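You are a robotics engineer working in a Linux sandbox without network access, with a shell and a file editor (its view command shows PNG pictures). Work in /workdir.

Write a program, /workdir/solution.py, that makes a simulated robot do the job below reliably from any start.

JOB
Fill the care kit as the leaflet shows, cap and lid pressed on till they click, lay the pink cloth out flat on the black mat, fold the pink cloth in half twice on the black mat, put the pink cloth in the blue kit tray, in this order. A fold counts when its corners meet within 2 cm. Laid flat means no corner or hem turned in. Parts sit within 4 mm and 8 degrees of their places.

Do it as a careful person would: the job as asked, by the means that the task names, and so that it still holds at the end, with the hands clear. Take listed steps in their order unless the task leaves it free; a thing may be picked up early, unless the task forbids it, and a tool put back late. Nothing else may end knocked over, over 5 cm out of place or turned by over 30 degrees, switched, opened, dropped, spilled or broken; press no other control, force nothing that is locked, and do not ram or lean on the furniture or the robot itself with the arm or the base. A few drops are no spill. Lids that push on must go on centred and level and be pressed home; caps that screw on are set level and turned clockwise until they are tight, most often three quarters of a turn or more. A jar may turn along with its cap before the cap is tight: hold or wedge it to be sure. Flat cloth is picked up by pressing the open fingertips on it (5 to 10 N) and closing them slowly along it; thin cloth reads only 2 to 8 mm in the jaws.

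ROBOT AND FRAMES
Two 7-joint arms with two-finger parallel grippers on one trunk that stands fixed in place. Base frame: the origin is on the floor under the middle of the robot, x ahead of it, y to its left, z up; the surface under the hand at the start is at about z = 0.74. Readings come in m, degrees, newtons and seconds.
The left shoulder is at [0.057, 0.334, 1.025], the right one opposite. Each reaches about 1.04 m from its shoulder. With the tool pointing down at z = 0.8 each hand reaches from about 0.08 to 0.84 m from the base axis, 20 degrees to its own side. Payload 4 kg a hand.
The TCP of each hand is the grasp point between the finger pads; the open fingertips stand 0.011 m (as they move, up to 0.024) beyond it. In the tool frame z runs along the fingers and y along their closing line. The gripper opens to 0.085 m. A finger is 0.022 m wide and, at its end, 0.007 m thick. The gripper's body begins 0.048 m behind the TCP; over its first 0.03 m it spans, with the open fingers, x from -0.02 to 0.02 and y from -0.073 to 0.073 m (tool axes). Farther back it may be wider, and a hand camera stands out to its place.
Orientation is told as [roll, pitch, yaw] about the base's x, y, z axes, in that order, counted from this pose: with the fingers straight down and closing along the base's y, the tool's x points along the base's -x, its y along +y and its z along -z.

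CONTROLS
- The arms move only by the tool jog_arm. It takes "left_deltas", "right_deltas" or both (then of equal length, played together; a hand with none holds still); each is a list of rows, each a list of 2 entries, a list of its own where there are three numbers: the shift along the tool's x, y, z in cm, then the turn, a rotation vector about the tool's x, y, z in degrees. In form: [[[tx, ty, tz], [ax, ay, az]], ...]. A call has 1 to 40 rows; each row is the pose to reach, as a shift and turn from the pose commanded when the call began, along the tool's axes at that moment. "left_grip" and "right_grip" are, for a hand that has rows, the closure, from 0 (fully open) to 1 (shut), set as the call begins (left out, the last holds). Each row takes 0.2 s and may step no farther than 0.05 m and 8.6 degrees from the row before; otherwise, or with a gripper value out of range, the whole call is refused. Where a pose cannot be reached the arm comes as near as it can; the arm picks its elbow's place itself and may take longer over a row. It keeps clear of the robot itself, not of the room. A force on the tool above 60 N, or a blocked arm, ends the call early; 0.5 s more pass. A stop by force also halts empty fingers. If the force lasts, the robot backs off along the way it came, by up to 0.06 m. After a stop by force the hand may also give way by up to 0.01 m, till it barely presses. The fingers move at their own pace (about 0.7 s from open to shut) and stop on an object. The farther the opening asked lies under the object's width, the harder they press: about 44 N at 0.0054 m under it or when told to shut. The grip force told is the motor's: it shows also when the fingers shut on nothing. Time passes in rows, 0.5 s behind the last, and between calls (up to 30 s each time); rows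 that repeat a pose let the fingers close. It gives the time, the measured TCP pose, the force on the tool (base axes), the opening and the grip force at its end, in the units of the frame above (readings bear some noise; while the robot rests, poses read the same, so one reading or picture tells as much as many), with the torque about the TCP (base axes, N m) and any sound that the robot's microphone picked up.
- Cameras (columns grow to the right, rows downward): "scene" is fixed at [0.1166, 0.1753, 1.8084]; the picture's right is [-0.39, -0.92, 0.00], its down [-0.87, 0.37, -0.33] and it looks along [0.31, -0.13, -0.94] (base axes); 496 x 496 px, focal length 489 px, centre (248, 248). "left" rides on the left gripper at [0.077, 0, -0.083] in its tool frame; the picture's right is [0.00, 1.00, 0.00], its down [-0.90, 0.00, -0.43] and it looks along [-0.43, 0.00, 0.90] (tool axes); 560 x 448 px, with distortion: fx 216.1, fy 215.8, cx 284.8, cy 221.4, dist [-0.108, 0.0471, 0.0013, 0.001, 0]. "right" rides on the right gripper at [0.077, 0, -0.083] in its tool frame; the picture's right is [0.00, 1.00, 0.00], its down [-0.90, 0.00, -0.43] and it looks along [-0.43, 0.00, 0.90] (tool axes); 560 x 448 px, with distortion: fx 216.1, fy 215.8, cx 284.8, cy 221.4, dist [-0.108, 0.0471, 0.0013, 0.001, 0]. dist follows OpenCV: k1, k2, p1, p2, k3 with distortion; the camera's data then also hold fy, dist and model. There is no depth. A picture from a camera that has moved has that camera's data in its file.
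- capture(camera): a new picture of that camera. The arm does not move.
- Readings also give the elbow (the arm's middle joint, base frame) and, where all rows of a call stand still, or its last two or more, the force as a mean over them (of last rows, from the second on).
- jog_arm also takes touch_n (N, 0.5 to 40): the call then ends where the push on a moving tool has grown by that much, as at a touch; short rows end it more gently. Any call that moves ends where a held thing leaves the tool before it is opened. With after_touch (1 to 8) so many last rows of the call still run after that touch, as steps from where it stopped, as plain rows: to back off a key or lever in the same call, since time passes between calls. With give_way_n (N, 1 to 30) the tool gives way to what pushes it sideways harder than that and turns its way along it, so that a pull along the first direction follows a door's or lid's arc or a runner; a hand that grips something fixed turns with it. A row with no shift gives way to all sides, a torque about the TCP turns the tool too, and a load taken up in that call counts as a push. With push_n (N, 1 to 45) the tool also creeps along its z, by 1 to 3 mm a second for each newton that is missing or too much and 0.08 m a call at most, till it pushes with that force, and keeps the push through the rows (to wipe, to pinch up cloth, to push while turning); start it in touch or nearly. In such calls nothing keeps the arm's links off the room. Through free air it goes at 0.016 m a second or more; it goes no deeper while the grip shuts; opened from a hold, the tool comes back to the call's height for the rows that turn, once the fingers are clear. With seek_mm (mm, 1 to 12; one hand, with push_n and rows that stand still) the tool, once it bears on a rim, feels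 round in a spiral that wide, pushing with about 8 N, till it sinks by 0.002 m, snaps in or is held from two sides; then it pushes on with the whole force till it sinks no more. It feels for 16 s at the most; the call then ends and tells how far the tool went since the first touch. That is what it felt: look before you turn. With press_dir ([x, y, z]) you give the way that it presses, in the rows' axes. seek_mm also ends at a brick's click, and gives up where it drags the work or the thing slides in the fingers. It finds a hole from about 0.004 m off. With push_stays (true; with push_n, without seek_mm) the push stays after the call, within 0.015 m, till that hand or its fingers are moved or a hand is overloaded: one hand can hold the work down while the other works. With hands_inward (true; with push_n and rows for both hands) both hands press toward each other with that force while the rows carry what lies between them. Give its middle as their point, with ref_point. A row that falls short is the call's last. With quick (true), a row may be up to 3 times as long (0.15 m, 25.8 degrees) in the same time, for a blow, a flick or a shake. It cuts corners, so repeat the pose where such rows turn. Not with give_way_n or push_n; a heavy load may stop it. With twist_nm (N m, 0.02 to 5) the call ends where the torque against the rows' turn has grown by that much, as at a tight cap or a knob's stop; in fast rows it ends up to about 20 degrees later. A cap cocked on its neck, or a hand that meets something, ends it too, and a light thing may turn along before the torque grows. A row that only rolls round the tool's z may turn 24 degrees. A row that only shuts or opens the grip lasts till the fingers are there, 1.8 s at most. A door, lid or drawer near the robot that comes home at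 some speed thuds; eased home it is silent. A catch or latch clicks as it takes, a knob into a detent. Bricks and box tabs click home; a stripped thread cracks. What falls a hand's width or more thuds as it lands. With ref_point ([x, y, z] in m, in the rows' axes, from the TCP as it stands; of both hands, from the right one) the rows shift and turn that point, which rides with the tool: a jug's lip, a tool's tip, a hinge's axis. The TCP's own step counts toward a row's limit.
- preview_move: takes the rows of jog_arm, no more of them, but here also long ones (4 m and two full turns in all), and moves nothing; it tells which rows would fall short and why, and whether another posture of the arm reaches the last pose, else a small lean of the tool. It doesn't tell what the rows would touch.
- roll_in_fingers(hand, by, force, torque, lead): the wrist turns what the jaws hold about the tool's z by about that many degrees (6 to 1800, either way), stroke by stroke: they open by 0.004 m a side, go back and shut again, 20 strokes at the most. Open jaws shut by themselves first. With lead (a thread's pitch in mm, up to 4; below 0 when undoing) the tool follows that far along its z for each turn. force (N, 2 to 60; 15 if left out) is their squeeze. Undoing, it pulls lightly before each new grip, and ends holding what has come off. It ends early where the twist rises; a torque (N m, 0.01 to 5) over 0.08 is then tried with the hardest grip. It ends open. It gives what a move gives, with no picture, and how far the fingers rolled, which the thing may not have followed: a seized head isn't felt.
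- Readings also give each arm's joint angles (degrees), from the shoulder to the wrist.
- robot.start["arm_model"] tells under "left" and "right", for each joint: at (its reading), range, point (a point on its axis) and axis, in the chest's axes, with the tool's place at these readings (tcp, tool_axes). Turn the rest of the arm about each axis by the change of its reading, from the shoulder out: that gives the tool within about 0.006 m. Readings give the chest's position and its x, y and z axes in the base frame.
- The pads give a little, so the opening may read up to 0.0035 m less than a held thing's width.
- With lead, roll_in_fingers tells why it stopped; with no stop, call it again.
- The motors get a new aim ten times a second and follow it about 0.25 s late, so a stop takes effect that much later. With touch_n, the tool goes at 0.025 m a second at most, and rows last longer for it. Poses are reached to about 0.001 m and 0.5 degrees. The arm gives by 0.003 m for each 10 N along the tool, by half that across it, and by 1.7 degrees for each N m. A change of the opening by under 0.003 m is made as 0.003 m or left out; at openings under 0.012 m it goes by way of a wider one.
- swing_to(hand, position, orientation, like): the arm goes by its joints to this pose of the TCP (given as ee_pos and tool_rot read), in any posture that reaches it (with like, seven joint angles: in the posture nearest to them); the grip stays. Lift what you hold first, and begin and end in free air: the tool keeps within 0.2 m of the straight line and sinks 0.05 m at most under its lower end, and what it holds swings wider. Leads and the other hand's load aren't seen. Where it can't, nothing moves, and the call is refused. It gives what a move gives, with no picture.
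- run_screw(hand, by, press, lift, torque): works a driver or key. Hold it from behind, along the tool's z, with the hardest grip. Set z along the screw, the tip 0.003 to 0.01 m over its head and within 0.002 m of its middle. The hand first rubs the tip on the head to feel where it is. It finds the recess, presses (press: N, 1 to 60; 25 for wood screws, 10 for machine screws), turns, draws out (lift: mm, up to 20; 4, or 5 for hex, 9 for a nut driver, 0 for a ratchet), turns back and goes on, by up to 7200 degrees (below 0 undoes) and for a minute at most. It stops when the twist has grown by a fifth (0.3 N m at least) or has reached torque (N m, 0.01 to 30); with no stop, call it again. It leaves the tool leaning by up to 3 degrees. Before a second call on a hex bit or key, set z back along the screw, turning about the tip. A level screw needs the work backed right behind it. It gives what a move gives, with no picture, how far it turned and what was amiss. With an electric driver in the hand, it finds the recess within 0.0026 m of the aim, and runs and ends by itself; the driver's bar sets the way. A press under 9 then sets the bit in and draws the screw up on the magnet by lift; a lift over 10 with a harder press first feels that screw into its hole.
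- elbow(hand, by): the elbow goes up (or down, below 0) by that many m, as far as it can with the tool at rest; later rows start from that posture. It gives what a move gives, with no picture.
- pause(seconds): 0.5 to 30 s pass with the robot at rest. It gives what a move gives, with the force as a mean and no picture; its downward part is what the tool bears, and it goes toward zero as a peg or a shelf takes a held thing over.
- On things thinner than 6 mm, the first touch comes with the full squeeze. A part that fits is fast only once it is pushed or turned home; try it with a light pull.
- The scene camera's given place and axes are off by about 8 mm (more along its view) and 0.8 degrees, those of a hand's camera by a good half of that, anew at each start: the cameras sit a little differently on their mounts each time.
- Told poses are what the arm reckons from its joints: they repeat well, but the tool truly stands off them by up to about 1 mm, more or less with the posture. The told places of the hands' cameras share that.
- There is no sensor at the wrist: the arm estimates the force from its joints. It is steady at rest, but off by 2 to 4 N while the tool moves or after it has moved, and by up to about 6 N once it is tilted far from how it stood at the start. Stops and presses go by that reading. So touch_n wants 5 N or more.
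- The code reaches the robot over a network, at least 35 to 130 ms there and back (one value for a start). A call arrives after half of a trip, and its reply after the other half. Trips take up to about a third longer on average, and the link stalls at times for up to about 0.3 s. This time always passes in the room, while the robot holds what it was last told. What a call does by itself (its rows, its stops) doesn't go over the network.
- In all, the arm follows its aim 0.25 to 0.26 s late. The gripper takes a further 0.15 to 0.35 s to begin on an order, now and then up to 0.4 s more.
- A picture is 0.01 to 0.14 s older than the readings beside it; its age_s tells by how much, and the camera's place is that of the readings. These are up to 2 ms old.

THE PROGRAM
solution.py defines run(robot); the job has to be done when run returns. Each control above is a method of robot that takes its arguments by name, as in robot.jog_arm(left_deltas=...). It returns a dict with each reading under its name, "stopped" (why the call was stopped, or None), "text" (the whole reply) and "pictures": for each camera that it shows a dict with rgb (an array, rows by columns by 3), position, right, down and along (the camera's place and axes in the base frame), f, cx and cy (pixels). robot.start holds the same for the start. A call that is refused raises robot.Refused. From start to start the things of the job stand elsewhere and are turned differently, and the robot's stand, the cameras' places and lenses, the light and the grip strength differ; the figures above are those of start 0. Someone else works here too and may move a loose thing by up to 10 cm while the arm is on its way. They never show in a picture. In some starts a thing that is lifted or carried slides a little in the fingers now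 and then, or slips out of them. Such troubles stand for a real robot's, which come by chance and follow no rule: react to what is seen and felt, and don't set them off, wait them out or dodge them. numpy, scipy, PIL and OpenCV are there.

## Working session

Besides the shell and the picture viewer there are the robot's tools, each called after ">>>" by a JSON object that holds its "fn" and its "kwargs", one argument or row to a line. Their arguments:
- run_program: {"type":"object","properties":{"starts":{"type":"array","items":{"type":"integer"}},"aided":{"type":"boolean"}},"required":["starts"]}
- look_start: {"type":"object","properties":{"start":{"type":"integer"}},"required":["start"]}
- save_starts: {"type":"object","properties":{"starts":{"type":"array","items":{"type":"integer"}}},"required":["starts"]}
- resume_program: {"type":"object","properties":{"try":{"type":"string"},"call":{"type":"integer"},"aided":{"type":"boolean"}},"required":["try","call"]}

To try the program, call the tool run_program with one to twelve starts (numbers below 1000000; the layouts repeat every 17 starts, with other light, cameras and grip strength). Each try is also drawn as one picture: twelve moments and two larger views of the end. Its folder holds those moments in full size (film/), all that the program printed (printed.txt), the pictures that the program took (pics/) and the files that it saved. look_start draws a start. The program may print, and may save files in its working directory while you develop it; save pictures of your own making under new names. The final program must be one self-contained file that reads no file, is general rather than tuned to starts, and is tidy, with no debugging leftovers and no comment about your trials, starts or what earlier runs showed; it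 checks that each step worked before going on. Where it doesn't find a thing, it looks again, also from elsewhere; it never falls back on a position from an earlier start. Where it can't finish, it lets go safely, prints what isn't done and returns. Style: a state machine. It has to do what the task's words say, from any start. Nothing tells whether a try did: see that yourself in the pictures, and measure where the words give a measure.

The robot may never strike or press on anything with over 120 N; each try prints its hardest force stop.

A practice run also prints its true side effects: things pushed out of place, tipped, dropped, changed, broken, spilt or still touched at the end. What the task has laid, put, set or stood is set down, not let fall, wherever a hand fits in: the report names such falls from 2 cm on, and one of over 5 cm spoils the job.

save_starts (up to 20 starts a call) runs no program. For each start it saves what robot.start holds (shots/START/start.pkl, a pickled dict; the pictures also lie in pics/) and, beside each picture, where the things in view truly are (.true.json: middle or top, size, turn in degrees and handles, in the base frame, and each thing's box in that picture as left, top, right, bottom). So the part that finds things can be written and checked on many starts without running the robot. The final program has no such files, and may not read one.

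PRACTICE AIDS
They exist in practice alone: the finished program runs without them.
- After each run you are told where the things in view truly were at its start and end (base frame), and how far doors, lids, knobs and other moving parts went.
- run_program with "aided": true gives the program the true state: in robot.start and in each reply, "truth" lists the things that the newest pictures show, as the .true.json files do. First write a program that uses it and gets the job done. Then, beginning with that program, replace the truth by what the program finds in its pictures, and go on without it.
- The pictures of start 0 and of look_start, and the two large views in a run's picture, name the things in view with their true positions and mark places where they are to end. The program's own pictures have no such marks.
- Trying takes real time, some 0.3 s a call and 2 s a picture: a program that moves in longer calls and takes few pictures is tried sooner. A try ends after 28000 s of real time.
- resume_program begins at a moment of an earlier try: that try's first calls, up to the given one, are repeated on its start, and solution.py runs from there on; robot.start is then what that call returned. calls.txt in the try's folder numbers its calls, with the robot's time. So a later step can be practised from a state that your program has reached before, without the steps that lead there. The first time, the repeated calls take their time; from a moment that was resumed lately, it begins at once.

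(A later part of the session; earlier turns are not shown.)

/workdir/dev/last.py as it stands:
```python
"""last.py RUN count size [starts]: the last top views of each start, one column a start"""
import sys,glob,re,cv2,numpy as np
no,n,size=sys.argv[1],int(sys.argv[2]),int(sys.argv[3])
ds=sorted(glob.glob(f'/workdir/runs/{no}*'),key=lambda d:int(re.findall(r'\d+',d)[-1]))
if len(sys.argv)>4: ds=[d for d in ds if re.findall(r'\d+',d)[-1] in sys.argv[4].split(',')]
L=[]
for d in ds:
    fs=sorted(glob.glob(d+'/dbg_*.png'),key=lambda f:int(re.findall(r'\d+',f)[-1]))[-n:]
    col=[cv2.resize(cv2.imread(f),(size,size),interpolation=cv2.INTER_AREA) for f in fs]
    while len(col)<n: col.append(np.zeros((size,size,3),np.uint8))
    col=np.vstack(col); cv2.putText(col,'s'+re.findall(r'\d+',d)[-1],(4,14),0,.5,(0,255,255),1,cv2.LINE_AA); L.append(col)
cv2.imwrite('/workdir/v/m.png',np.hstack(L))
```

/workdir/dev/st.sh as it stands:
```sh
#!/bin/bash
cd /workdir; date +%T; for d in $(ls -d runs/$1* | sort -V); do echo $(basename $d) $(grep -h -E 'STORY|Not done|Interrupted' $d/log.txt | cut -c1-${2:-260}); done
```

>>> {"fn": "run_program", "kwargs": {
  "starts": [0,1,2,3,4,5,6,8,11,12],
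  "aided": true
}}

```text
start 0: the program ran to its end; ended at 363 s after 185 calls; force stops 0; side effects: none; picture: runs/075_start0/film.png
truly, at the start (base frame, m): blue mist bottle middle [0.601, -0.232, 0.784], turned 94.0 degrees; red dust blower middle [0.495, -0.209, 0.784], turned -121.0 degrees; silver polish tin middle [0.441, -0.307, 0.755], turned -40.0 degrees; brown dropper bottle middle [0.391, -0.384, 0.774], turned 151.0 degrees; green swab tube middle [0.347, -0.295, 0.773], turned 128.0 degrees; yellow port brush middle [0.363, -0.202, 0.77], turned -70.0 degrees; orange pump cap middle [0.425, -0.206, 0.754], turned 145.0 degrees; purple tin lid middle [0.556, -0.295, 0.745], turned -92.0 degrees; pink cloth middle [0.764, 0.414, 0.763], its own corners [[0.812, 0.325, 0.758], [0.776, 0.428, 0.74], [0.773, 0.481, 0.758], [0.72, 0.356, 0.741]], 22% lying open; black mat top [0.482, 0.28, 0.74], turned -90.0 degrees; kit case top [0.522, -0.06, 0.744], turned -90.0 degrees; blue kit tray middle [0.475, -0.06, 0.752], turned -90.0 degrees; pocketed middle frame middle [0.497, -0.475, 0.756], turned -90.0 degrees; care kit leaflet middle [0.767, 0.064, 0.873], turned -81.0 degrees; wide parts rest middle [0.497, -0.525, 0.746], turned -90.0 degrees
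truly, at the end (base frame, m): blue mist bottle middle [0.601, -0.232, 0.784], turned 94.0 degrees; red dust blower middle [0.495, -0.209, 0.784], turned -121.0 degrees; silver polish tin middle [0.441, -0.307, 0.755], turned -40.0 degrees; brown dropper bottle middle [0.391, -0.384, 0.774], turned 151.0 degrees; green swab tube middle [0.347, -0.295, 0.773], turned 128.0 degrees; yellow port brush middle [0.363, -0.202, 0.77], turned -70.0 degrees; orange pump cap middle [0.425, -0.206, 0.754], turned 145.0 degrees; purple tin lid middle [0.556, -0.295, 0.745], turned -92.0 degrees; pink cloth middle [0.433, 0.352, 0.741], its own corners [[0.586, 0.212, 0.741], [0.564, 0.506, 0.744], [0.273, 0.49, 0.741], [0.315, 0.206, 0.759]], 98% lying open; black mat top [0.482, 0.28, 0.74], turned -90.0 degrees; kit case top [0.522, -0.06, 0.744], turned -90.0 degrees; pocketed middle frame middle [0.497, -0.475, 0.756], turned -90.0 degrees; wide parts rest middle [0.497, -0.525, 0.746], turned -90.0 degrees; copper backed screen middle [0.497, -0.575, 0.754], turned -90.0 degrees; black loudspeaker middle [0.455, -0.661, 0.756], turned -90.0 degrees; small parts rest middle [0.497, -0.683, 0.746], turned -90.0 degrees

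start 1: the program ran to its end; ended at 309 s after 146 calls; force stops 0; side effects: none; picture: runs/075_start1/film.png
truly, at the start (base frame, m): blue mist bottle middle [0.64, -0.586, 0.784], turned -158.0 degrees; red dust blower middle [0.722, -0.47, 0.784], turned 14.0 degrees; silver polish tin middle [0.545, -0.452, 0.755], turned -79.0 degrees; brown dropper bottle middle [0.488, -0.604, 0.774], turned -97.0 degrees; green swab tube middle [0.77, -0.336, 0.773], turned 16.0 degrees; yellow port brush middle [0.413, -0.551, 0.77], turned 40.0 degrees; orange pump cap middle [0.761, -0.394, 0.754], turned -22.0 degrees; purple tin lid middle [0.464, -0.476, 0.745], turned 54.0 degrees; pink cloth middle [0.831, 0.167, 0.76], its own corners [[0.852, 0.05, 0.764], [0.859, 0.173, 0.743], [0.851, 0.292, 0.741], [0.747, 0.095, 0.741]], 32% lying open; black mat top [0.582, 0.08, 0.74], turned -90.0 degrees; kit case top [0.622, -0.26, 0.744], turned -90.0 degrees; black loudspeaker middle [0.555, -0.861, 0.756], turned -90.0 degrees; copper backed screen middle [0.597, -0.775, 0.754], turned -90.0 degrees; wide parts rest middle [0.597, -0.725, 0.746], turned -90.0 degrees; pocketed middle frame middle [0.597, -0.675, 0.756], turned -90.0 degrees; blue kit tray middle [0.575, -0.26, 0.752], turned -90.0 degrees
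truly, at the end (base frame, m): blue mist bottle middle [0.64, -0.586, 0.784], turned -158.0 degrees; red dust blower middle [0.722, -0.47, 0.784], turned 14.0 degrees; silver polish tin middle [0.545, -0.452, 0.755], turned -79.0 degrees; brown dropper bottle middle [0.488, -0.604, 0.774], turned -97.0 degrees; green swab tube middle [0.77, -0.336, 0.773], turned 16.0 degrees; yellow port brush middle [0.413, -0.551, 0.77], turned 40.0 degrees; orange pump cap middle [0.761, -0.394, 0.754], turned -22.0 degrees; purple tin lid middle [0.464, -0.476, 0.745], turned 54.0 degrees; pink cloth middle [0.627, 0.033, 0.746], its own corners [[0.639, 0.078, 0.741], [0.662, 0.141, 0.748], [0.529, 0.084, 0.741], [0.537, 0.086, 0.741]], 33% lying open; black mat top [0.582, 0.08, 0.74], turned -90.0 degrees; kit case top [0.622, -0.26, 0.744], turned -90.0 degrees; blue kit tray middle [0.575, -0.26, 0.752], turned -90.0 degrees

start 2: the program ran to its end; ended at 262 s after 124 calls; force stops 0; side effects: none; picture: runs/075_start2/film.png
truly, at the start (base frame, m): blue mist bottle middle [0.28, -0.267, 0.784], turned -163.0 degrees; red dust blower middle [0.71, -0.289, 0.784], turned 144.0 degrees; silver polish tin middle [0.548, -0.338, 0.755], turned -1.0 degrees; brown dropper bottle middle [0.396, -0.37, 0.774], turned 179.0 degrees; green swab tube middle [0.798, -0.334, 0.773], turned 42.0 degrees; yellow port brush middle [0.572, -0.26, 0.77], turned -81.0 degrees; orange pump cap middle [0.325, -0.25, 0.754], turned 180.0 degrees; purple tin lid middle [0.44, -0.256, 0.745], turned -171.0 degrees; pink cloth middle [0.828, 0.313, 0.758], its own corners [[0.852, 0.198, 0.759], [0.85, 0.307, 0.741], [0.872, 0.452, 0.741], [0.739, 0.273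, 0.741]], 33% lying open; black mat top [0.482, 0.23, 0.74], turned -90.0 degrees; kit case top [0.522, -0.11, 0.744], turned -90.0 degrees; blue kit tray middle [0.475, -0.11, 0.752], turned -90.0 degrees; pocketed middle frame middle [0.497, -0.525, 0.756], turned -90.0 degrees; care kit leaflet middle [0.796, -0.019, 0.873], turned -93.0 degrees; wide parts rest middle [0.497, -0.575, 0.746], turned -90.0 degrees
truly, at the end (base frame, m): blue mist bottle middle [0.28, -0.267, 0.784], turned -163.0 degrees; red dust blower middle [0.71, -0.289, 0.784], turned 144.0 degrees; silver polish tin middle [0.548, -0.338, 0.755], turned -1.0 degrees; brown dropper bottle middle [0.396, -0.37, 0.774], turned 179.0 degrees; green swab tube middle [0.798, -0.334, 0.773], turned 42.0 degrees; yellow port brush middle [0.572, -0.26, 0.77], turned -81.0 degrees; orange pump cap middle [0.325, -0.25, 0.754], turned 180.0 degrees; purple tin lid middle [0.44, -0.256, 0.745], turned -171.0 degrees; pink cloth middle [0.529, 0.182, 0.749], its own corners [[0.542, 0.223, 0.741], [0.582, 0.289, 0.748], [0.437, 0.235, 0.741], [0.433, 0.234, 0.741]], 33% lying open; black mat top [0.482, 0.23, 0.74], turned -90.0 degrees; kit case top [0.522, -0.11, 0.744], turned -90.0 degrees; pocketed middle frame middle [0.497, -0.525, 0.756], turned -90.0 degrees; wide parts rest middle [0.497, -0.575, 0.746], turned -90.0 degrees; copper backed screen middle [0.497, -0.625, 0.754], turned -90.0 degrees; blue kit tray middle [0.475, -0.11, 0.752], turned -90.0 degrees; black loudspeaker middle [0.455, -0.711, 0.756], turned -90.0 degrees

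start 3: the program ran to its end; ended at 356 s after 182 calls; force stops 0; side effects: none; picture: runs/075_start3/film.png
truly, at the start (base frame, m): blue mist bottle middle [0.835, -0.209, 0.784], turned 68.0 degrees; red dust blower middle [0.511, -0.242, 0.784], turned 96.0 degrees; silver polish tin middle [0.466, -0.376, 0.755], turned 104.0 degrees; brown dropper bottle middle [0.673, -0.3, 0.774], turned -28.0 degrees; green swab tube middle [0.73, -0.399, 0.773], turned 77.0 degrees; yellow port brush middle [0.748, -0.28, 0.77], turned -160.0 degrees; orange pump cap middle [0.724, -0.223, 0.754], turned -98.0 degrees; purple tin lid middle [0.425, -0.245, 0.745], turned 171.0 degrees; pink cloth middle [0.874, 0.356, 0.759], its own corners [[0.921, 0.249, 0.772], [0.9, 0.357, 0.741], [0.894, 0.495, 0.741], [0.794, 0.322, 0.741]], 32% lying open; black mat top [0.582, 0.28, 0.74], turned -90.0 degrees; kit case top [0.622, -0.06, 0.744], turned -90.0 degrees; blue kit tray middle [0.575, -0.06, 0.752], turned -90.0 degrees; pocketed middle frame middle [0.597, -0.475, 0.756], turned -90.0 degrees; wide parts rest middle [0.597, -0.525, 0.746], turned -90.0 degrees
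truly, at the end (base frame, m): blue mist bottle middle [0.835, -0.209, 0.784], turned 68.0 degrees; red dust blower middle [0.511, -0.242, 0.784], turned 96.0 degrees; silver polish tin middle [0.466, -0.376, 0.755], turned 104.0 degrees; brown dropper bottle middle [0.673, -0.3, 0.774], turned -28.0 degrees; green swab tube middle [0.73, -0.399, 0.773], turned 77.0 degrees; yellow port brush middle [0.748, -0.28, 0.77], turned -160.0 degrees; orange pump cap middle [0.724, -0.223, 0.754], turned -98.0 degrees; purple tin lid middle [0.425, -0.245, 0.745], turned 171.0 degrees; pink cloth middle [0.613, 0.316, 0.741], its own corners [[0.782, 0.189, 0.743], [0.736, 0.481, 0.744], [0.443, 0.443, 0.742], [0.499, 0.165, 0.762]], 100% lying open; black mat top [0.582, 0.28, 0.74], turned -90.0 degrees; kit case top [0.622, -0.06, 0.744], turned -90.0 degrees; blue kit tray middle [0.575, -0.06, 0.752], turned -90.0 degrees; pocketed middle frame middle [0.597, -0.475, 0.756], turned -90.0 degrees; wide parts rest middle [0.597, -0.525, 0.746], turned -90.0 degrees; copper backed screen middle [0.597, -0.575, 0.754], turned -90.0 degrees; care kit leaflet middle [0.931, 0.066, 0.873], turned -87.0 degrees

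start 4: the program ran to its end; ended at 247 s after 117 calls; force stops 0; side effects: none; picture: runs/075_start4/film.png
truly, at the start (base frame, m): blue mist bottle middle [0.667, -0.325, 0.784], turned 26.0 degrees; red dust blower middle [0.36, -0.464, 0.784], turned -122.0 degrees; silver polish tin middle [0.509, -0.419, 0.755], turned -106.0 degrees; brown dropper bottle middle [0.722, -0.363, 0.774], turned 138.0 degrees; green swab tube middle [0.343, -0.313, 0.773], turned 98.0 degrees; yellow port brush middle [0.407, -0.317, 0.77], turned -125.0 degrees; orange pump cap middle [0.391, -0.373, 0.754], turned 13.0 degrees; purple tin lid middle [0.433, -0.427, 0.745], turned 180.0 degrees; pink cloth middle [0.724, 0.288, 0.76], its own corners [[0.809, 0.225, 0.753], [0.75, 0.307, 0.741], [0.715, 0.411, 0.741], [0.663, 0.206, 0.741]], 31% lying open; black mat top [0.432, 0.18, 0.74], turned -90.0 degrees; kit case top [0.472, -0.16, 0.744], turned -90.0 degrees; blue kit tray middle [0.425, -0.16, 0.752], turned -90.0 degrees; care kit leaflet middle [0.756, -0.023, 0.873], turned -92.0 degrees; pocketed middle frame middle [0.447, -0.575, 0.756], turned -90.0 degrees
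truly, at the end (base frame, m): blue mist bottle middle [0.667, -0.325, 0.784], turned 26.0 degrees; red dust blower middle [0.36, -0.464, 0.784], turned -122.0 degrees; silver polish tin middle [0.509, -0.419, 0.755], turned -106.0 degrees; brown dropper bottle middle [0.722, -0.363, 0.774], turned 138.0 degrees; green swab tube middle [0.343, -0.313, 0.773], turned 98.0 degrees; yellow port brush middle [0.407, -0.317, 0.77], turned -125.0 degrees; orange pump cap middle [0.391, -0.373, 0.754], turned 13.0 degrees; purple tin lid middle [0.433, -0.427, 0.745], turned 180.0 degrees; pink cloth middle [0.482, 0.128, 0.748], its own corners [[0.505, 0.168, 0.741], [0.519, 0.23, 0.741], [0.391, 0.183, 0.742], [0.385, 0.184, 0.741]], 32% lying open; black mat top [0.432, 0.18, 0.74], turned -90.0 degrees; kit case top [0.472, -0.16, 0.744], turned -90.0 degrees; pocketed middle frame middle [0.447, -0.575, 0.756], turned -90.0 degrees; wide parts rest middle [0.447, -0.625, 0.746], turned -90.0 degrees; blue kit tray middle [0.425, -0.16, 0.752], turned -90.0 degrees; copper backed screen middle [0.447, -0.675, 0.754], turned -90.0 degrees

start 5: the program ran to its end; ended at 355 s after 174 calls; force stops 0; side effects: none; picture: runs/075_start5/film.png
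truly, at the start (base frame, m): blue mist bottle middle [0.727, -0.454, 0.784], turned -19.0 degrees; red dust blower middle [0.468, -0.354, 0.784], turned -44.0 degrees; silver polish tin middle [0.542, -0.328, 0.755], turned -11.0 degrees; brown dropper bottle middle [0.399, -0.375, 0.774], turned -124.0 degrees; green swab tube middle [0.391, -0.247, 0.773], turned 63.0 degrees; yellow port brush middle [0.618, -0.354, 0.77], turned 141.0 degrees; orange pump cap middle [0.694, -0.357, 0.754], turned 152.0 degrees; purple tin lid middle [0.505, -0.423, 0.745], turned -92.0 degrees; pink cloth middle [0.906, 0.298, 0.762], its own corners [[0.977, 0.191, 0.763], [0.917, 0.277, 0.741], [0.922, 0.397, 0.746], [0.844, 0.214, 0.741]], 29% lying open; black mat top [0.582, 0.18, 0.74], turned -90.0 degrees; kit case top [0.622, -0.16, 0.744], turned -90.0 degrees; blue kit tray middle [0.575, -0.16, 0.752], turned -90.0 degrees; care kit leaflet middle [0.902, -0.095, 0.873], turned -93.0 degrees
truly, at the end (base frame, m): blue mist bottle middle [0.727, -0.454, 0.784], turned -19.0 degrees; red dust blower middle [0.468, -0.354, 0.784], turned -44.0 degrees; silver polish tin middle [0.542, -0.328, 0.755], turned -11.0 degrees; brown dropper bottle middle [0.399, -0.375, 0.774], turned -124.0 degrees; green swab tube middle [0.391, -0.247, 0.773], turned 63.0 degrees; yellow port brush middle [0.618, -0.354, 0.77], turned 141.0 degrees; orange pump cap middle [0.694, -0.357, 0.754], turned 152.0 degrees; purple tin lid middle [0.505, -0.423, 0.745], turned -92.0 degrees; pink cloth middle [0.628, -0.139, 0.75], its own corners [[0.567, -0.054, 0.769], [0.57, -0.054, 0.77], [0.555, -0.111, 0.746], [0.586, -0.063, 0.759]], 27% lying open; black mat top [0.582, 0.18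, 0.74], turned -90.0 degrees; kit case top [0.622, -0.16, 0.744], turned -90.0 degrees; blue kit tray middle [0.575, -0.16, 0.752], turned -90.0 degrees; care kit leaflet middle [0.902, -0.095, 0.873], turned -93.0 degrees; pocketed middle frame middle [0.597, -0.575, 0.756], turned -90.0 degrees; wide parts rest middle [0.597, -0.625, 0.746], turned -90.0 degrees; copper backed screen middle [0.597, -0.675, 0.754], turned -90.0 degrees

start 6: the program ran to its end; ended at 292 s after 141 calls; force stops 0; side effects: none; picture: runs/075_start6/film.png
truly, at the start (base frame, m): blue mist bottle middle [0.586, -0.287, 0.784], turned 28.0 degrees; red dust blower middle [0.652, -0.44, 0.784], turned -96.0 degrees; silver polish tin middle [0.735, -0.428, 0.755], turned 74.0 degrees; brown dropper bottle middle [0.643, -0.256, 0.774], turned -45.0 degrees; green swab tube middle [0.421, -0.387, 0.773], turned 37.0 degrees; yellow port brush middle [0.515, -0.356, 0.77], turned 163.0 degrees; orange pump cap middle [0.465, -0.431, 0.754], turned -83.0 degrees; purple tin lid middle [0.457, -0.255, 0.745], turned 7.0 degrees; pink cloth middle [0.96, 0.333, 0.761], its own corners [[1.028, 0.234, 0.753], [0.98, 0.332, 0.74], [0.984, 0.478, 0.742], [0.868, 0.281, 0.741]], 32% lying open; black mat top [0.582, 0.23, 0.74], turned -90.0 degrees; kit case top [0.622, -0.11, 0.744], turned -90.0 degrees; pocketed middle frame middle [0.597, -0.525, 0.756], turned -90.0 degrees; blue kit tray middle [0.575, -0.11, 0.752], turned -90.0 degrees; wide parts rest middle [0.597, -0.575, 0.746], turned -90.0 degrees; copper backed screen middle [0.597, -0.625, 0.754], turned -90.0 degrees; care kit leaflet middle [0.884, -0.18, 0.873], turned -93.0 degrees
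truly, at the end (base frame, m): blue mist bottle middle [0.586, -0.287, 0.784], turned 28.0 degrees; red dust blower middle [0.652, -0.44, 0.784], turned -96.0 degrees; silver polish tin middle [0.735, -0.428, 0.755], turned 74.0 degrees; brown dropper bottle middle [0.643, -0.256, 0.774], turned -45.0 degrees; green swab tube middle [0.421, -0.387, 0.773], turned 37.0 degrees; yellow port brush middle [0.515, -0.356, 0.77], turned 163.0 degrees; orange pump cap middle [0.465, -0.431, 0.754], turned -83.0 degrees; purple tin lid middle [0.457, -0.255, 0.745], turned 7.0 degrees; pink cloth middle [0.631, -0.095, 0.748], its own corners [[0.563, -0.013, 0.745], [0.569, -0.014, 0.746], [0.566, -0.065, 0.747], [0.575, -0.013, 0.745]], 27% lying open; black mat top [0.582, 0.23, 0.74], turned -90.0 degrees; kit case top [0.622, -0.11, 0.744], turned -90.0 degrees; blue kit tray middle [0.575, -0.11, 0.752], turned -90.0 degrees; pocketed middle frame middle [0.597, -0.525, 0.756], turned -90.0 degrees; care kit leaflet middle [0.884, -0.18, 0.873], turned -93.0 degrees; wide parts rest middle [0.597, -0.575, 0.746], turned -90.0 degrees; copper backed screen middle [0.597, -0.625, 0.754], turned -90.0 degrees

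start 8: the program ran to its end; ended at 256 s after 123 calls; force stops 0; side effects: none; picture: runs/075_start8/film.png
truly, at the start (base frame, m): blue mist bottle middle [0.402, -0.414, 0.784], turned -170.0 degrees; red dust blower middle [0.828, -0.475, 0.784], turned -179.0 degrees; silver polish tin middle [0.51, -0.429, 0.755], turned 70.0 degrees; brown dropper bottle middle [0.593, -0.489, 0.774], turned 94.0 degrees; green swab tube middle [0.481, -0.512, 0.773], turned 101.0 degrees; yellow port brush middle [0.425, -0.539, 0.77], turned 131.0 degrees; orange pump cap middle [0.721, -0.572, 0.754], turned -76.0 degrees; purple tin lid middle [0.675, -0.474, 0.745], turned -156.0 degrees; pink cloth middle [0.903, 0.204, 0.759], its own corners [[0.99, 0.128, 0.76], [0.929, 0.209, 0.743], [0.917, 0.306, 0.762], [0.836, 0.125, 0.741]], 28% lying open; black mat top [0.582, 0.08, 0.74], turned -90.0 degrees; kit case top [0.622, -0.26, 0.744], turned -90.0 degrees; blue kit tray middle [0.575, -0.26, 0.752], turned -90.0 degrees; pocketed middle frame middle [0.597, -0.675, 0.756], turned -90.0 degrees
truly, at the end (base frame, m): blue mist bottle middle [0.402, -0.414, 0.784], turned -170.0 degrees; red dust blower middle [0.828, -0.475, 0.784], turned -179.0 degrees; silver polish tin middle [0.51, -0.429, 0.755], turned 70.0 degrees; brown dropper bottle middle [0.593, -0.489, 0.774], turned 94.0 degrees; green swab tube middle [0.481, -0.512, 0.773], turned 101.0 degrees; yellow port brush middle [0.425, -0.539, 0.77], turned 131.0 degrees; orange pump cap middle [0.721, -0.572, 0.754], turned -76.0 degrees; purple tin lid middle [0.675, -0.474, 0.745], turned -156.0 degrees; pink cloth middle [0.624, -0.264, 0.75], its own corners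 [[0.567, -0.18, 0.746], [0.566, -0.179, 0.747], [0.571, -0.197, 0.748], [0.574, -0.19, 0.745]], 25% lying open; black mat top [0.582, 0.08, 0.74], turned -90.0 degrees; kit case top [0.622, -0.26, 0.744], turned -90.0 degrees; blue kit tray middle [0.574, -0.26, 0.752], turned -90.0 degrees; care kit leaflet middle [0.93, -0.197, 0.873], turned -84.0 degrees

start 11: the program ran to its end; ended at 375 s after 191 calls; force stops 0; side effects: none; picture: runs/075_start11/film.png
truly, at the start (base frame, m): blue mist bottle middle [0.368, -0.262, 0.784], turned -133.0 degrees; red dust blower middle [0.824, -0.315, 0.784], turned 137.0 degrees; silver polish tin middle [0.478, -0.391, 0.755], turned -115.0 degrees; brown dropper bottle middle [0.466, -0.25, 0.774], turned -156.0 degrees; green swab tube middle [0.539, -0.226, 0.773], turned 137.0 degrees; yellow port brush middle [0.374, -0.356, 0.77], turned 154.0 degrees; orange pump cap middle [0.637, -0.395, 0.754], turned 55.0 degrees; purple tin lid middle [0.616, -0.251, 0.745], turned -87.0 degrees; pink cloth middle [0.857, 0.332, 0.757], its own corners [[0.944, 0.227, 0.744], [0.908, 0.349, 0.743], [0.921, 0.439, 0.741], [0.73, 0.319, 0.741]], 37% lying open; black mat top [0.532, 0.28, 0.74], turned -90.0 degrees; kit case top [0.572, -0.06, 0.744], turned -90.0 degrees; blue kit tray middle [0.525, -0.06, 0.752], turned -90.0 degrees; care kit leaflet middle [0.862, 0.058, 0.873], turned -82.0 degrees
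truly, at the end (base frame, m): blue mist bottle middle [0.368, -0.262, 0.784], turned -133.0 degrees; red dust blower middle [0.824, -0.315, 0.784], turned 137.0 degrees; silver polish tin middle [0.478, -0.391, 0.755], turned -115.0 degrees; brown dropper bottle middle [0.466, -0.25, 0.774], turned -156.0 degrees; green swab tube middle [0.539, -0.226, 0.773], turned 137.0 degrees; yellow port brush middle [0.374, -0.356, 0.77], turned 154.0 degrees; orange pump cap middle [0.637, -0.395, 0.754], turned 55.0 degrees; purple tin lid middle [0.616, -0.251, 0.745], turned -87.0 degrees; pink cloth middle [0.572, -0.061, 0.749], its own corners [[0.519, 0.023, 0.746], [0.517, 0.027, 0.746], [0.495, -0.011, 0.745], [0.528, 0.018, 0.745]], 26% lying open; black mat top [0.532, 0.28, 0.74], turned -90.0 degrees; kit case top [0.572, -0.06, 0.744], turned -90.0 degrees; blue kit tray middle [0.525, -0.06, 0.752], turned -90.0 degrees; pocketed middle frame middle [0.547, -0.475, 0.756], turned -90.0 degrees; wide parts rest middle [0.547, -0.525, 0.746], turned -90.0 degrees; copper backed screen middle [0.547, -0.575, 0.754], turned -90.0 degrees; care kit leaflet middle [0.862, 0.058, 0.873], turned -82.0 degrees

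start 12: the program ran to its end; ended at 233 s after 115 calls; force stops 0; side effects: none; picture: runs/075_start12/film.png
truly, at the start (base frame, m): blue mist bottle middle [0.566, -0.272, 0.784], turned -126.0 degrees; red dust blower middle [0.46, -0.328, 0.784], turned 35.0 degrees; silver polish tin middle [0.444, -0.408, 0.755], turned 92.0 degrees; brown dropper bottle middle [0.299, -0.151, 0.774], turned -7.0 degrees; green swab tube middle [0.317, -0.41, 0.773], turned -74.0 degrees; yellow port brush middle [0.734, -0.315, 0.77], turned -111.0 degrees; orange pump cap middle [0.662, -0.205, 0.754], turned -152.0 degrees; purple tin lid middle [0.599, -0.349, 0.745], turned -19.0 degrees; pink cloth middle [0.851, 0.3, 0.76], its own corners [[0.894, 0.207, 0.777], [0.865, 0.294, 0.741], [0.86, 0.417, 0.741], [0.784, 0.211, 0.741]], 31% lying open; black mat top [0.482, 0.23, 0.74], turned -90.0 degrees; kit case top [0.522, -0.11, 0.744], turned -90.0 degrees; blue kit tray middle [0.475, -0.11, 0.752], turned -90.0 degrees; care kit leaflet middle [0.809, -0.058, 0.873], turned -93.0 degrees; pocketed middle frame middle [0.497, -0.525, 0.756], turned -90.0 degrees
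truly, at the end (base frame, m): blue mist bottle middle [0.566, -0.272, 0.784], turned -126.0 degrees; red dust blower middle [0.46, -0.328, 0.784], turned 35.0 degrees; silver polish tin middle [0.444, -0.408, 0.755], turned 92.0 degrees; brown dropper bottle middle [0.299, -0.151, 0.774], turned -7.0 degrees; green swab tube middle [0.317, -0.41, 0.773], turned -74.0 degrees; yellow port brush middle [0.734, -0.315, 0.77], turned -111.0 degrees; orange pump cap middle [0.662, -0.205, 0.754], turned -152.0 degrees; purple tin lid middle [0.599, -0.349, 0.745], turned -19.0 degrees; pink cloth middle [0.526, 0.182, 0.748], its own corners [[0.524, 0.223, 0.741], [0.558, 0.29, 0.741], [0.431, 0.234, 0.741], [0.437, 0.235, 0.741]], 33% lying open; black mat top [0.482, 0.23, 0.74], turned -90.0 degrees; kit case top [0.522, -0.11, 0.744], turned -90.0 degrees; pocketed middle frame middle [0.497, -0.525, 0.756], turned -90.0 degrees; wide parts rest middle [0.497, -0.575, 0.746], turned -90.0 degrees; copper backed screen middle [0.497, -0.625, 0.754], turned -90.0 degrees; blue kit tray middle [0.475, -0.11, 0.752], turned -90.0 degrees; black loudspeaker middle [0.455, -0.711, 0.756], turned -90.0 degrees
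```

```bash
cd /workdir && dev/st.sh 075 400; python3 dev/last.py 075 4 196
```

```text
06:08:10
075_start0 Not done: CAP STORY 22 D 48 D 64 S 82 S 90 S 92 S 92 S 93 S 94 S 93 S 93 S 98 I 97 P2.0/0.0 91 S 95 I 98 C 99 P1.7/0.7 86 S
075_start1 STORY 29 D 76 S 88 S 87 S 94 S 95 S 96 S 96 S 96 I 96 P2.1/2.1 J2.1/2.1 49 T-B[-1,1][1,1] P2.7/1.7 J2.1/1.7 32 all145 [23,63][-102,8][-110,6] REJECTED
075_start2 STORY 32 D 75 S 89 S 89 S 96 S 96 S 98 P2.3/2.3 J2.3/2.3 49 T-B[-1,-3][9,-1] P2.9/2.1 J2.1/2.1 31 all159 [40,66][-109,11][-105,12] REJECTED
075_start3 Not done: CAP STORY 31 D 65 S 72 S 56 D 52 D 52 D 59 S 81 S 77 S 89 S 87 S 84 S 83 C 82 S 90 S 92 S 91 S 89 S 88 C
075_start4 STORY 28 D 48 D 65 S 74 S 93 S 97 P2.0/2.4 J2.0/2.4 50 T-B[-1,-2][2,2] P2.4/2.0 J2.0/2.0 31 all142 [14,62][-120,16][-114,15] REJECTED
075_start5 STORY 29 D 74 S 89 S 88 S 94 S 96 S 96 S 96 I 96 C 95 S 96 P2.6/2.6 J2.6/2.6 49 T-B[-2,2][-2,2] P1.9/2.9 J1.9/3.5 24 all45 [1,34][22,-6][2,28] P7.0 26 all64 [3,0][19,-9][-12,-57]
075_start6 STORY 32 D 80 S 95 S 96 S 97 I 96 P2.3/2.3 J2.3/2.3 49 T-B[-1,3][10,1] P2.7/3.0 J3.0/3.4 24 all12 [0,-2][12,-2][3,-7] P1.5 25 all53 [6,-1][12,0][3,-52]
075_start8 STORY 26 D 72 S 96 C 97 P2.0/2.4 J2.0/2.4 49 T-B[-3,-5][3,-3] P2.8/4.0 J2.8/3.6 24 all11 [0,1][9,-5][2,-7] P1.6 23 all19 [-1,1][7,-10][4,-17]
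075_start11 STORY 33 D 74 S S 90 S 92 S 91 S 93 S 92 C 91 S 97 S 98 S 98 P2.3/2.3 J2.3/2.3 49 T-B[-3,0][2,-5] P2.3/3.6 J2.9/3.9 25 all17 [-2,2][11,-2][-5,-6] P1.6 24 all44 [-2,4][9,-5][-24,-34]
075_start12 STORY 31 D 63 S 84 S 87 S 97 C 98 P2.1/2.1 J2.1/2.1 49 T-B[1,4][2,3] P2.3/1.7 J2.1/1.7 31 all139 [34,67][-87,12][-93,11] REJECTED
```

View /workdir/v/m.png

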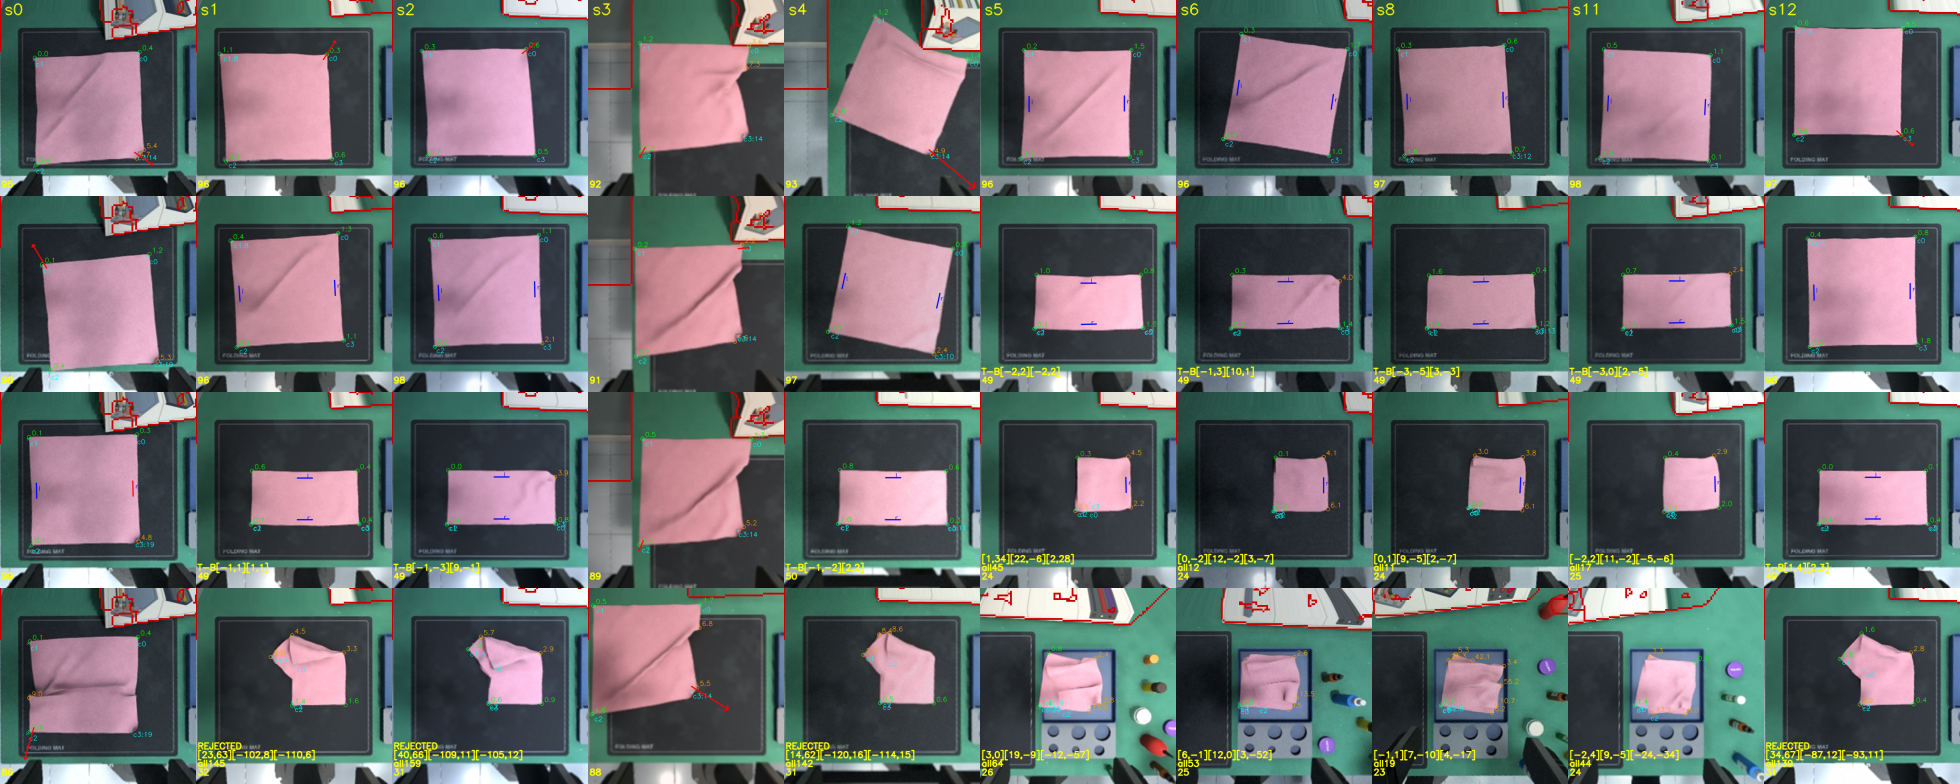

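```bash
cd /workdir && for s in 1 2 4 12 5 6 8 11; do echo == $s; awk '/STATE fold_twice/{f=1} /STATE inspect/{f=0} f' runs/075_start$s/log.txt | awk '/^  #/{l=$0; sub(/.*} /,"",l); n++} /hem_shift/{print} /cloth \[/{ if (n==2||n==5||n==7||n==10||n==17) print n, substr(l,1,(n==17?170:85)), $0}' | sed 's/  */ /g; s/, /,/g' | cut -c1-260; done
```

```text
== 1
2 r [463.7,52.7,832.1] [-0.2,25.1,179.9] F=[0.8,0.2,2.0] w=42.0/0.1 cloth [[-94,-181,2],[-93,117,1],[-94,118,2],[-93,-180,3]] 0.52
5 l [605.7,51.3,763.7] [0.1,-0.1,-180.0] F=[-2.6,0.9,9.1] w=42.8/1.8 cloth [[-94,-181,2],[-93,116,1],[-94,118,2],[-93,-180,3]] 0.52
7 l [615.0,50.1,763.7] [0.1,-0.1,180.0] F=[-4.0,-0.9,6.4] w=42.8/1.0 cloth [[-93,-179,2],[-91,115,1],[-90,113,2],[-90,-176,3]] 0.53
 hem_shift -2.2
10 r [490.6,50.8,765.5] [0.0,24.9,179.9] F=[0.1,-1.2,10.7] w=42.4/1.1 cloth [[-93,-179,2],[-91,115,1],[-90,113,2],[-90,-177,3]] 0.53
17 l [615.0,51.1,768.0] [0.1,0.2,-179.8] F=[-0.6,-0.5,-0.5] w=2.7/6.8 r [489.7,50.3,769.6] [0.1,24.5,-179.7] F=[1.2,1.4,0.9] w=1.7/40.8 cloth [[-102,-159,1],[-90,106,1],[-87,100,2],[-90,-154,2]] 0.45
== 2
2 r [365.7,198.0,830.5] [0.1,24.9,-179.9] F=[-1.0,-0.1,1.8] w=42.4/0.2 cloth [[-93,-179,1],[-93,120,1],[-94,117,1],[-84,-180,1]] 0.53
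5 l [508.1,197.0,763.4] [-0.1,0.2,179.9] F=[-3.6,0.6,12.7] w=42.9/1.8 cloth [[-93,-179,1],[-93,120,1],[-94,117,1],[-84,-180,1]] 0.53
7 l [515.7,196.3,763.7] [0.0,0.0,179.8] F=[-4.7,-0.2,8.5] w=42.4/1.1 cloth [[-92,-178,1],[-93,118,1],[-92,112,2],[-83,-179,1]] 0.53
 hem_shift -2.2
10 r [392.4,198.1,766.2] [-0.1,25.1,-180.0] F=[-3.0,0.5,9.0] w=42.9/0.9 cloth [[-92,-178,1],[-93,118,1],[-92,112,2],[-83,-178,1]] 0.53
17 l [517.2,197.5,767.6] [0.0,0.2,-180.0] F=[0.0,0.2,-2.0] w=2.9/3.4 r [391.2,198.1,770.0] [0.1,25.0,-179.9] F=[-1.4,1.3,-0.4] w=2.1/28.5 cloth [[-96,-164,1],[-98,98,1],[-93,93,2],[-84,-160,2]] 0.43
== 4
2 r [313.3,151.5,830.2] [0.1,25.1,179.7] F=[-0.7,1.0,0.9] w=42.5/0.1 cloth [[-95,-178,1],[-92,120,1],[-93,118,1],[-93,-176,11]] 0.52
5 l [456.5,149.5,763.7] [0.0,0.1,179.7] F=[-2.1,1.6,10.5] w=42.5/1.2 cloth [[-95,-178,1],[-92,120,1],[-93,118,1],[-93,-176,11]] 0.52
7 l [463.8,149.1,763.6] [0.0,-0.2,179.6] F=[-4.4,0.4,10.0] w=42.5/1.4 cloth [[-95,-178,1],[-91,119,1],[-90,113,2],[-91,-173,11]] 0.52
 hem_shift -3.7
10 r [340.3,151.3,764.7] [0.1,25.1,179.7] F=[-2.0,-0.6,10.1] w=42.8/1.4 cloth [[-95,-178,1],[-91,119,1],[-89,113,2],[-91,-173,11]] 0.52
17 l [466.7,149.8,768.7] [0.0,0.2,179.6] F=[-0.3,-1.7,-1.8] w=2.4/8.3 r [339.9,150.8,768.6] [-0.2,24.8,179.3] F=[-0.3,-0.4,0.5] w=2.0/6.9 cloth [[-89,-173,1],[-87,112,1],[-80,100,2],[-83,-156,12]] 0.45
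== 12
2 r [364.0,199.4,829.9] [0.3,25.0,-179.8] F=[-0.2,-0.6,0.0] w=42.0/0.0 cloth [[-95,-181,1],[-95,116,1],[-94,120,1],[-93,-178,2]] 0.53
5 l [506.8,199.4,763.4] [0.0,0.1,180.0] F=[-3.0,-0.1,10.0] w=42.8/1.1 cloth [[-95,-181,1],[-95,116,1],[-94,120,1],[-93,-178,2]] 0.53
7 l [515.0,198.9,763.3] [0.0,-0.1,180.0] F=[-5.0,-1.0,8.4] w=42.8/1.3 cloth [[-94,-179,1],[-94,114,1],[-90,114,2],[-92,-173,2]] 0.53
 hem_shift -3.5
10 r [392.0,200.2,765.3] [0.2,25.1,-179.9] F=[-2.4,-2.5,8.7] w=42.4/1.1 cloth [[-94,-179,1],[-94,114,1],[-90,114,2],[-92,-173,2]] 0.53
17 l [515.9,198.9,767.6] [0.0,0.3,179.9] F=[-0.5,-0.9,-0.9] w=2.3/8.1 r [391.2,199.8,769.5] [0.1,24.9,179.8] F=[0.8,0.9,0.6] w=1.7/41.1 cloth [[-99,-160,1],[-95,101,1],[-89,96,2],[-92,-151,2]] 0.45
== 5
2 r [460.1,150.1,830.5] [0.1,25.1,-180.0] F=[0.8,0.2,0.7] w=42.2/0.0 cloth [[-92,-180,1],[-93,118,1],[-95,120,1],[-94,-178,1]] 0.51
5 l [602.1,151.3,763.3] [0.1,-0.1,-179.8] F=[-5.4,0.3,9.8] w=41.9/1.1 cloth [[-92,-180,1],[-93,118,1],[-95,120,1],[-94,-178,1]] 0.51
7 l [610.3,150.6,763.5] [0.2,-0.2,-179.9] F=[-5.5,-0.7,6.3] w=42.2/1.3 cloth [[-92,-178,1],[-92,117,1],[-91,115,2],[-91,-175,2]] 0.52
 hem_shift -3.5
10 r [487.6,150.7,764.7] [0.0,25.3,180.0] F=[1.7,-0.2,4.7] w=42.9/0.8 cloth [[-92,-178,1],[-92,117,1],[-91,115,2],[-91,-175,2]] 0.52
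17 l [611.3,151.3,767.5] [-0.1,-0.1,-179.8] F=[-0.8,-0.6,-0.4] w=1.9/6.0 r [486.9,150.1,769.2] [-0.1,25.1,179.9] F=[0.9,0.3,-0.5] w=2.9/13.5 cloth [[-99,-160,1],[-98,101,1],[-91,96,2],[-93,-153,2]] 0.44
== 6
2 r [465.1,197.3,830.1] [0.1,24.8,-179.4] F=[-0.6,0.0,-0.4] w=42.6/0.1 cloth [[-94,-180,1],[-95,116,1],[-96,119,1],[-84,-179,2]] 0.53
5 l [606.6,196.9,763.6] [-0.1,0.1,-179.6] F=[-4.8,0.9,10.3] w=42.2/1.4 cloth [[-94,-180,1],[-95,116,1],[-96,119,1],[-84,-179,2]] 0.53
7 l [615.2,196.4,763.9] [-0.1,-0.1,-179.7] F=[-5.7,1.0,7.3] w=42.2/1.2 cloth [[-93,-178,1],[-94,114,1],[-93,115,2],[-83,-177,2]] 0.52
 hem_shift -1.5
10 r [491.6,198.3,765.2] [-0.1,25.2,-179.6] F=[-2.9,-1.4,7.5] w=42.9/1.0 cloth [[-93,-178,1],[-94,114,1],[-93,115,2],[-83,-177,2]] 0.52
17 l [616.4,197.3,768.0] [0.0,0.2,-179.5] F=[-1.3,0.6,-0.5] w=2.7/11.1 r [491.3,197.6,769.3] [0.0,25.0,-179.7] F=[1.2,-0.2,0.7] w=3.0/5.7 cloth [[-98,-161,1],[-93,99,1],[-89,96,2],[-88,-157,2]] 0.45
== 8
2 r [464.4,49.1,829.7] [0.4,24.9,-179.1] F=[-1.5,0.1,-0.7] w=42.4/0.0 cloth [[-93,-175,1],[-93,121,1],[-96,116,1],[-90,-178,13]] 0.52
5 l [606.6,49.0,763.8] [0.0,0.3,-179.6] F=[-1.9,0.4,9.6] w=42.8/1.7 cloth [[-93,-175,1],[-93,121,1],[-96,116,1],[-90,-178,13]] 0.52
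7 l [615.1,48.0,764.0] [0.0,0.1,-179.7] F=[-4.0,0.6,7.2] w=42.8/1.2 cloth [[-92,-174,1],[-93,120,1],[-93,112,2],[-87,-174,14]] 0.51
 hem_shift -1.7
10 r [490.1,49.3,763.5] [0.2,25.0,-179.1] F=[-0.3,-1.5,5.3] w=42.8/0.8 cloth [[-92,-174,1],[-93,120,1],[-93,112,2],[-87,-174,14]] 0.51
17 l [615.6,49.8,768.4] [0.1,0.2,-179.6] F=[-0.1,1.3,0.8] w=2.8/9.4 r [490.0,48.8,766.9] [0.0,24.8,-179.3] F=[1.1,0.9,0.7] w=4.0/8.5 cloth [[-99,-155,1],[-96,99,1],[-89,96,2],[-90,-149,13]] 0.43
== 11
2 r [417.4,251.6,830.2] [0.2,25.1,-179.3] F=[-1.5,0.9,-1.2] w=42.4/0.1 cloth [[-88,-176,1],[-93,118,1],[-96,118,1],[-86,-181,1]] 0.52
5 l [558.7,250.6,763.5] [-0.1,0.2,-179.4] F=[-3.4,-0.8,11.4] w=42.9/1.2 cloth [[-88,-176,1],[-93,118,1],[-96,118,1],[-87,-181,1]] 0.52
7 l [567.0,250.3,763.8] [0.0,-0.1,-179.5] F=[-4.9,0.8,9.1] w=42.9/1.2 cloth [[-87,-174,1],[-91,116,1],[-92,113,1],[-85,-178,1]] 0.53
 hem_shift -1.7
10 r [443.7,251.9,765.9] [0.1,25.3,-179.4] F=[-1.9,-1.8,5.3] w=42.4/1.1 cloth [[-87,-174,1],[-91,116,1],[-92,113,1],[-85,-178,1]] 0.53
17 l [568.0,251.0,767.6] [-0.2,-0.1,-179.2] F=[0.4,1.0,-1.5] w=2.3/6.3 r [442.7,250.2,769.3] [0.0,25.0,-179.4] F=[-1.6,-1.1,-1.8] w=3.6/7.0 cloth [[-89,-160,1],[-94,97,1],[-91,94,2],[-86,-157,2]] 0.46
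```

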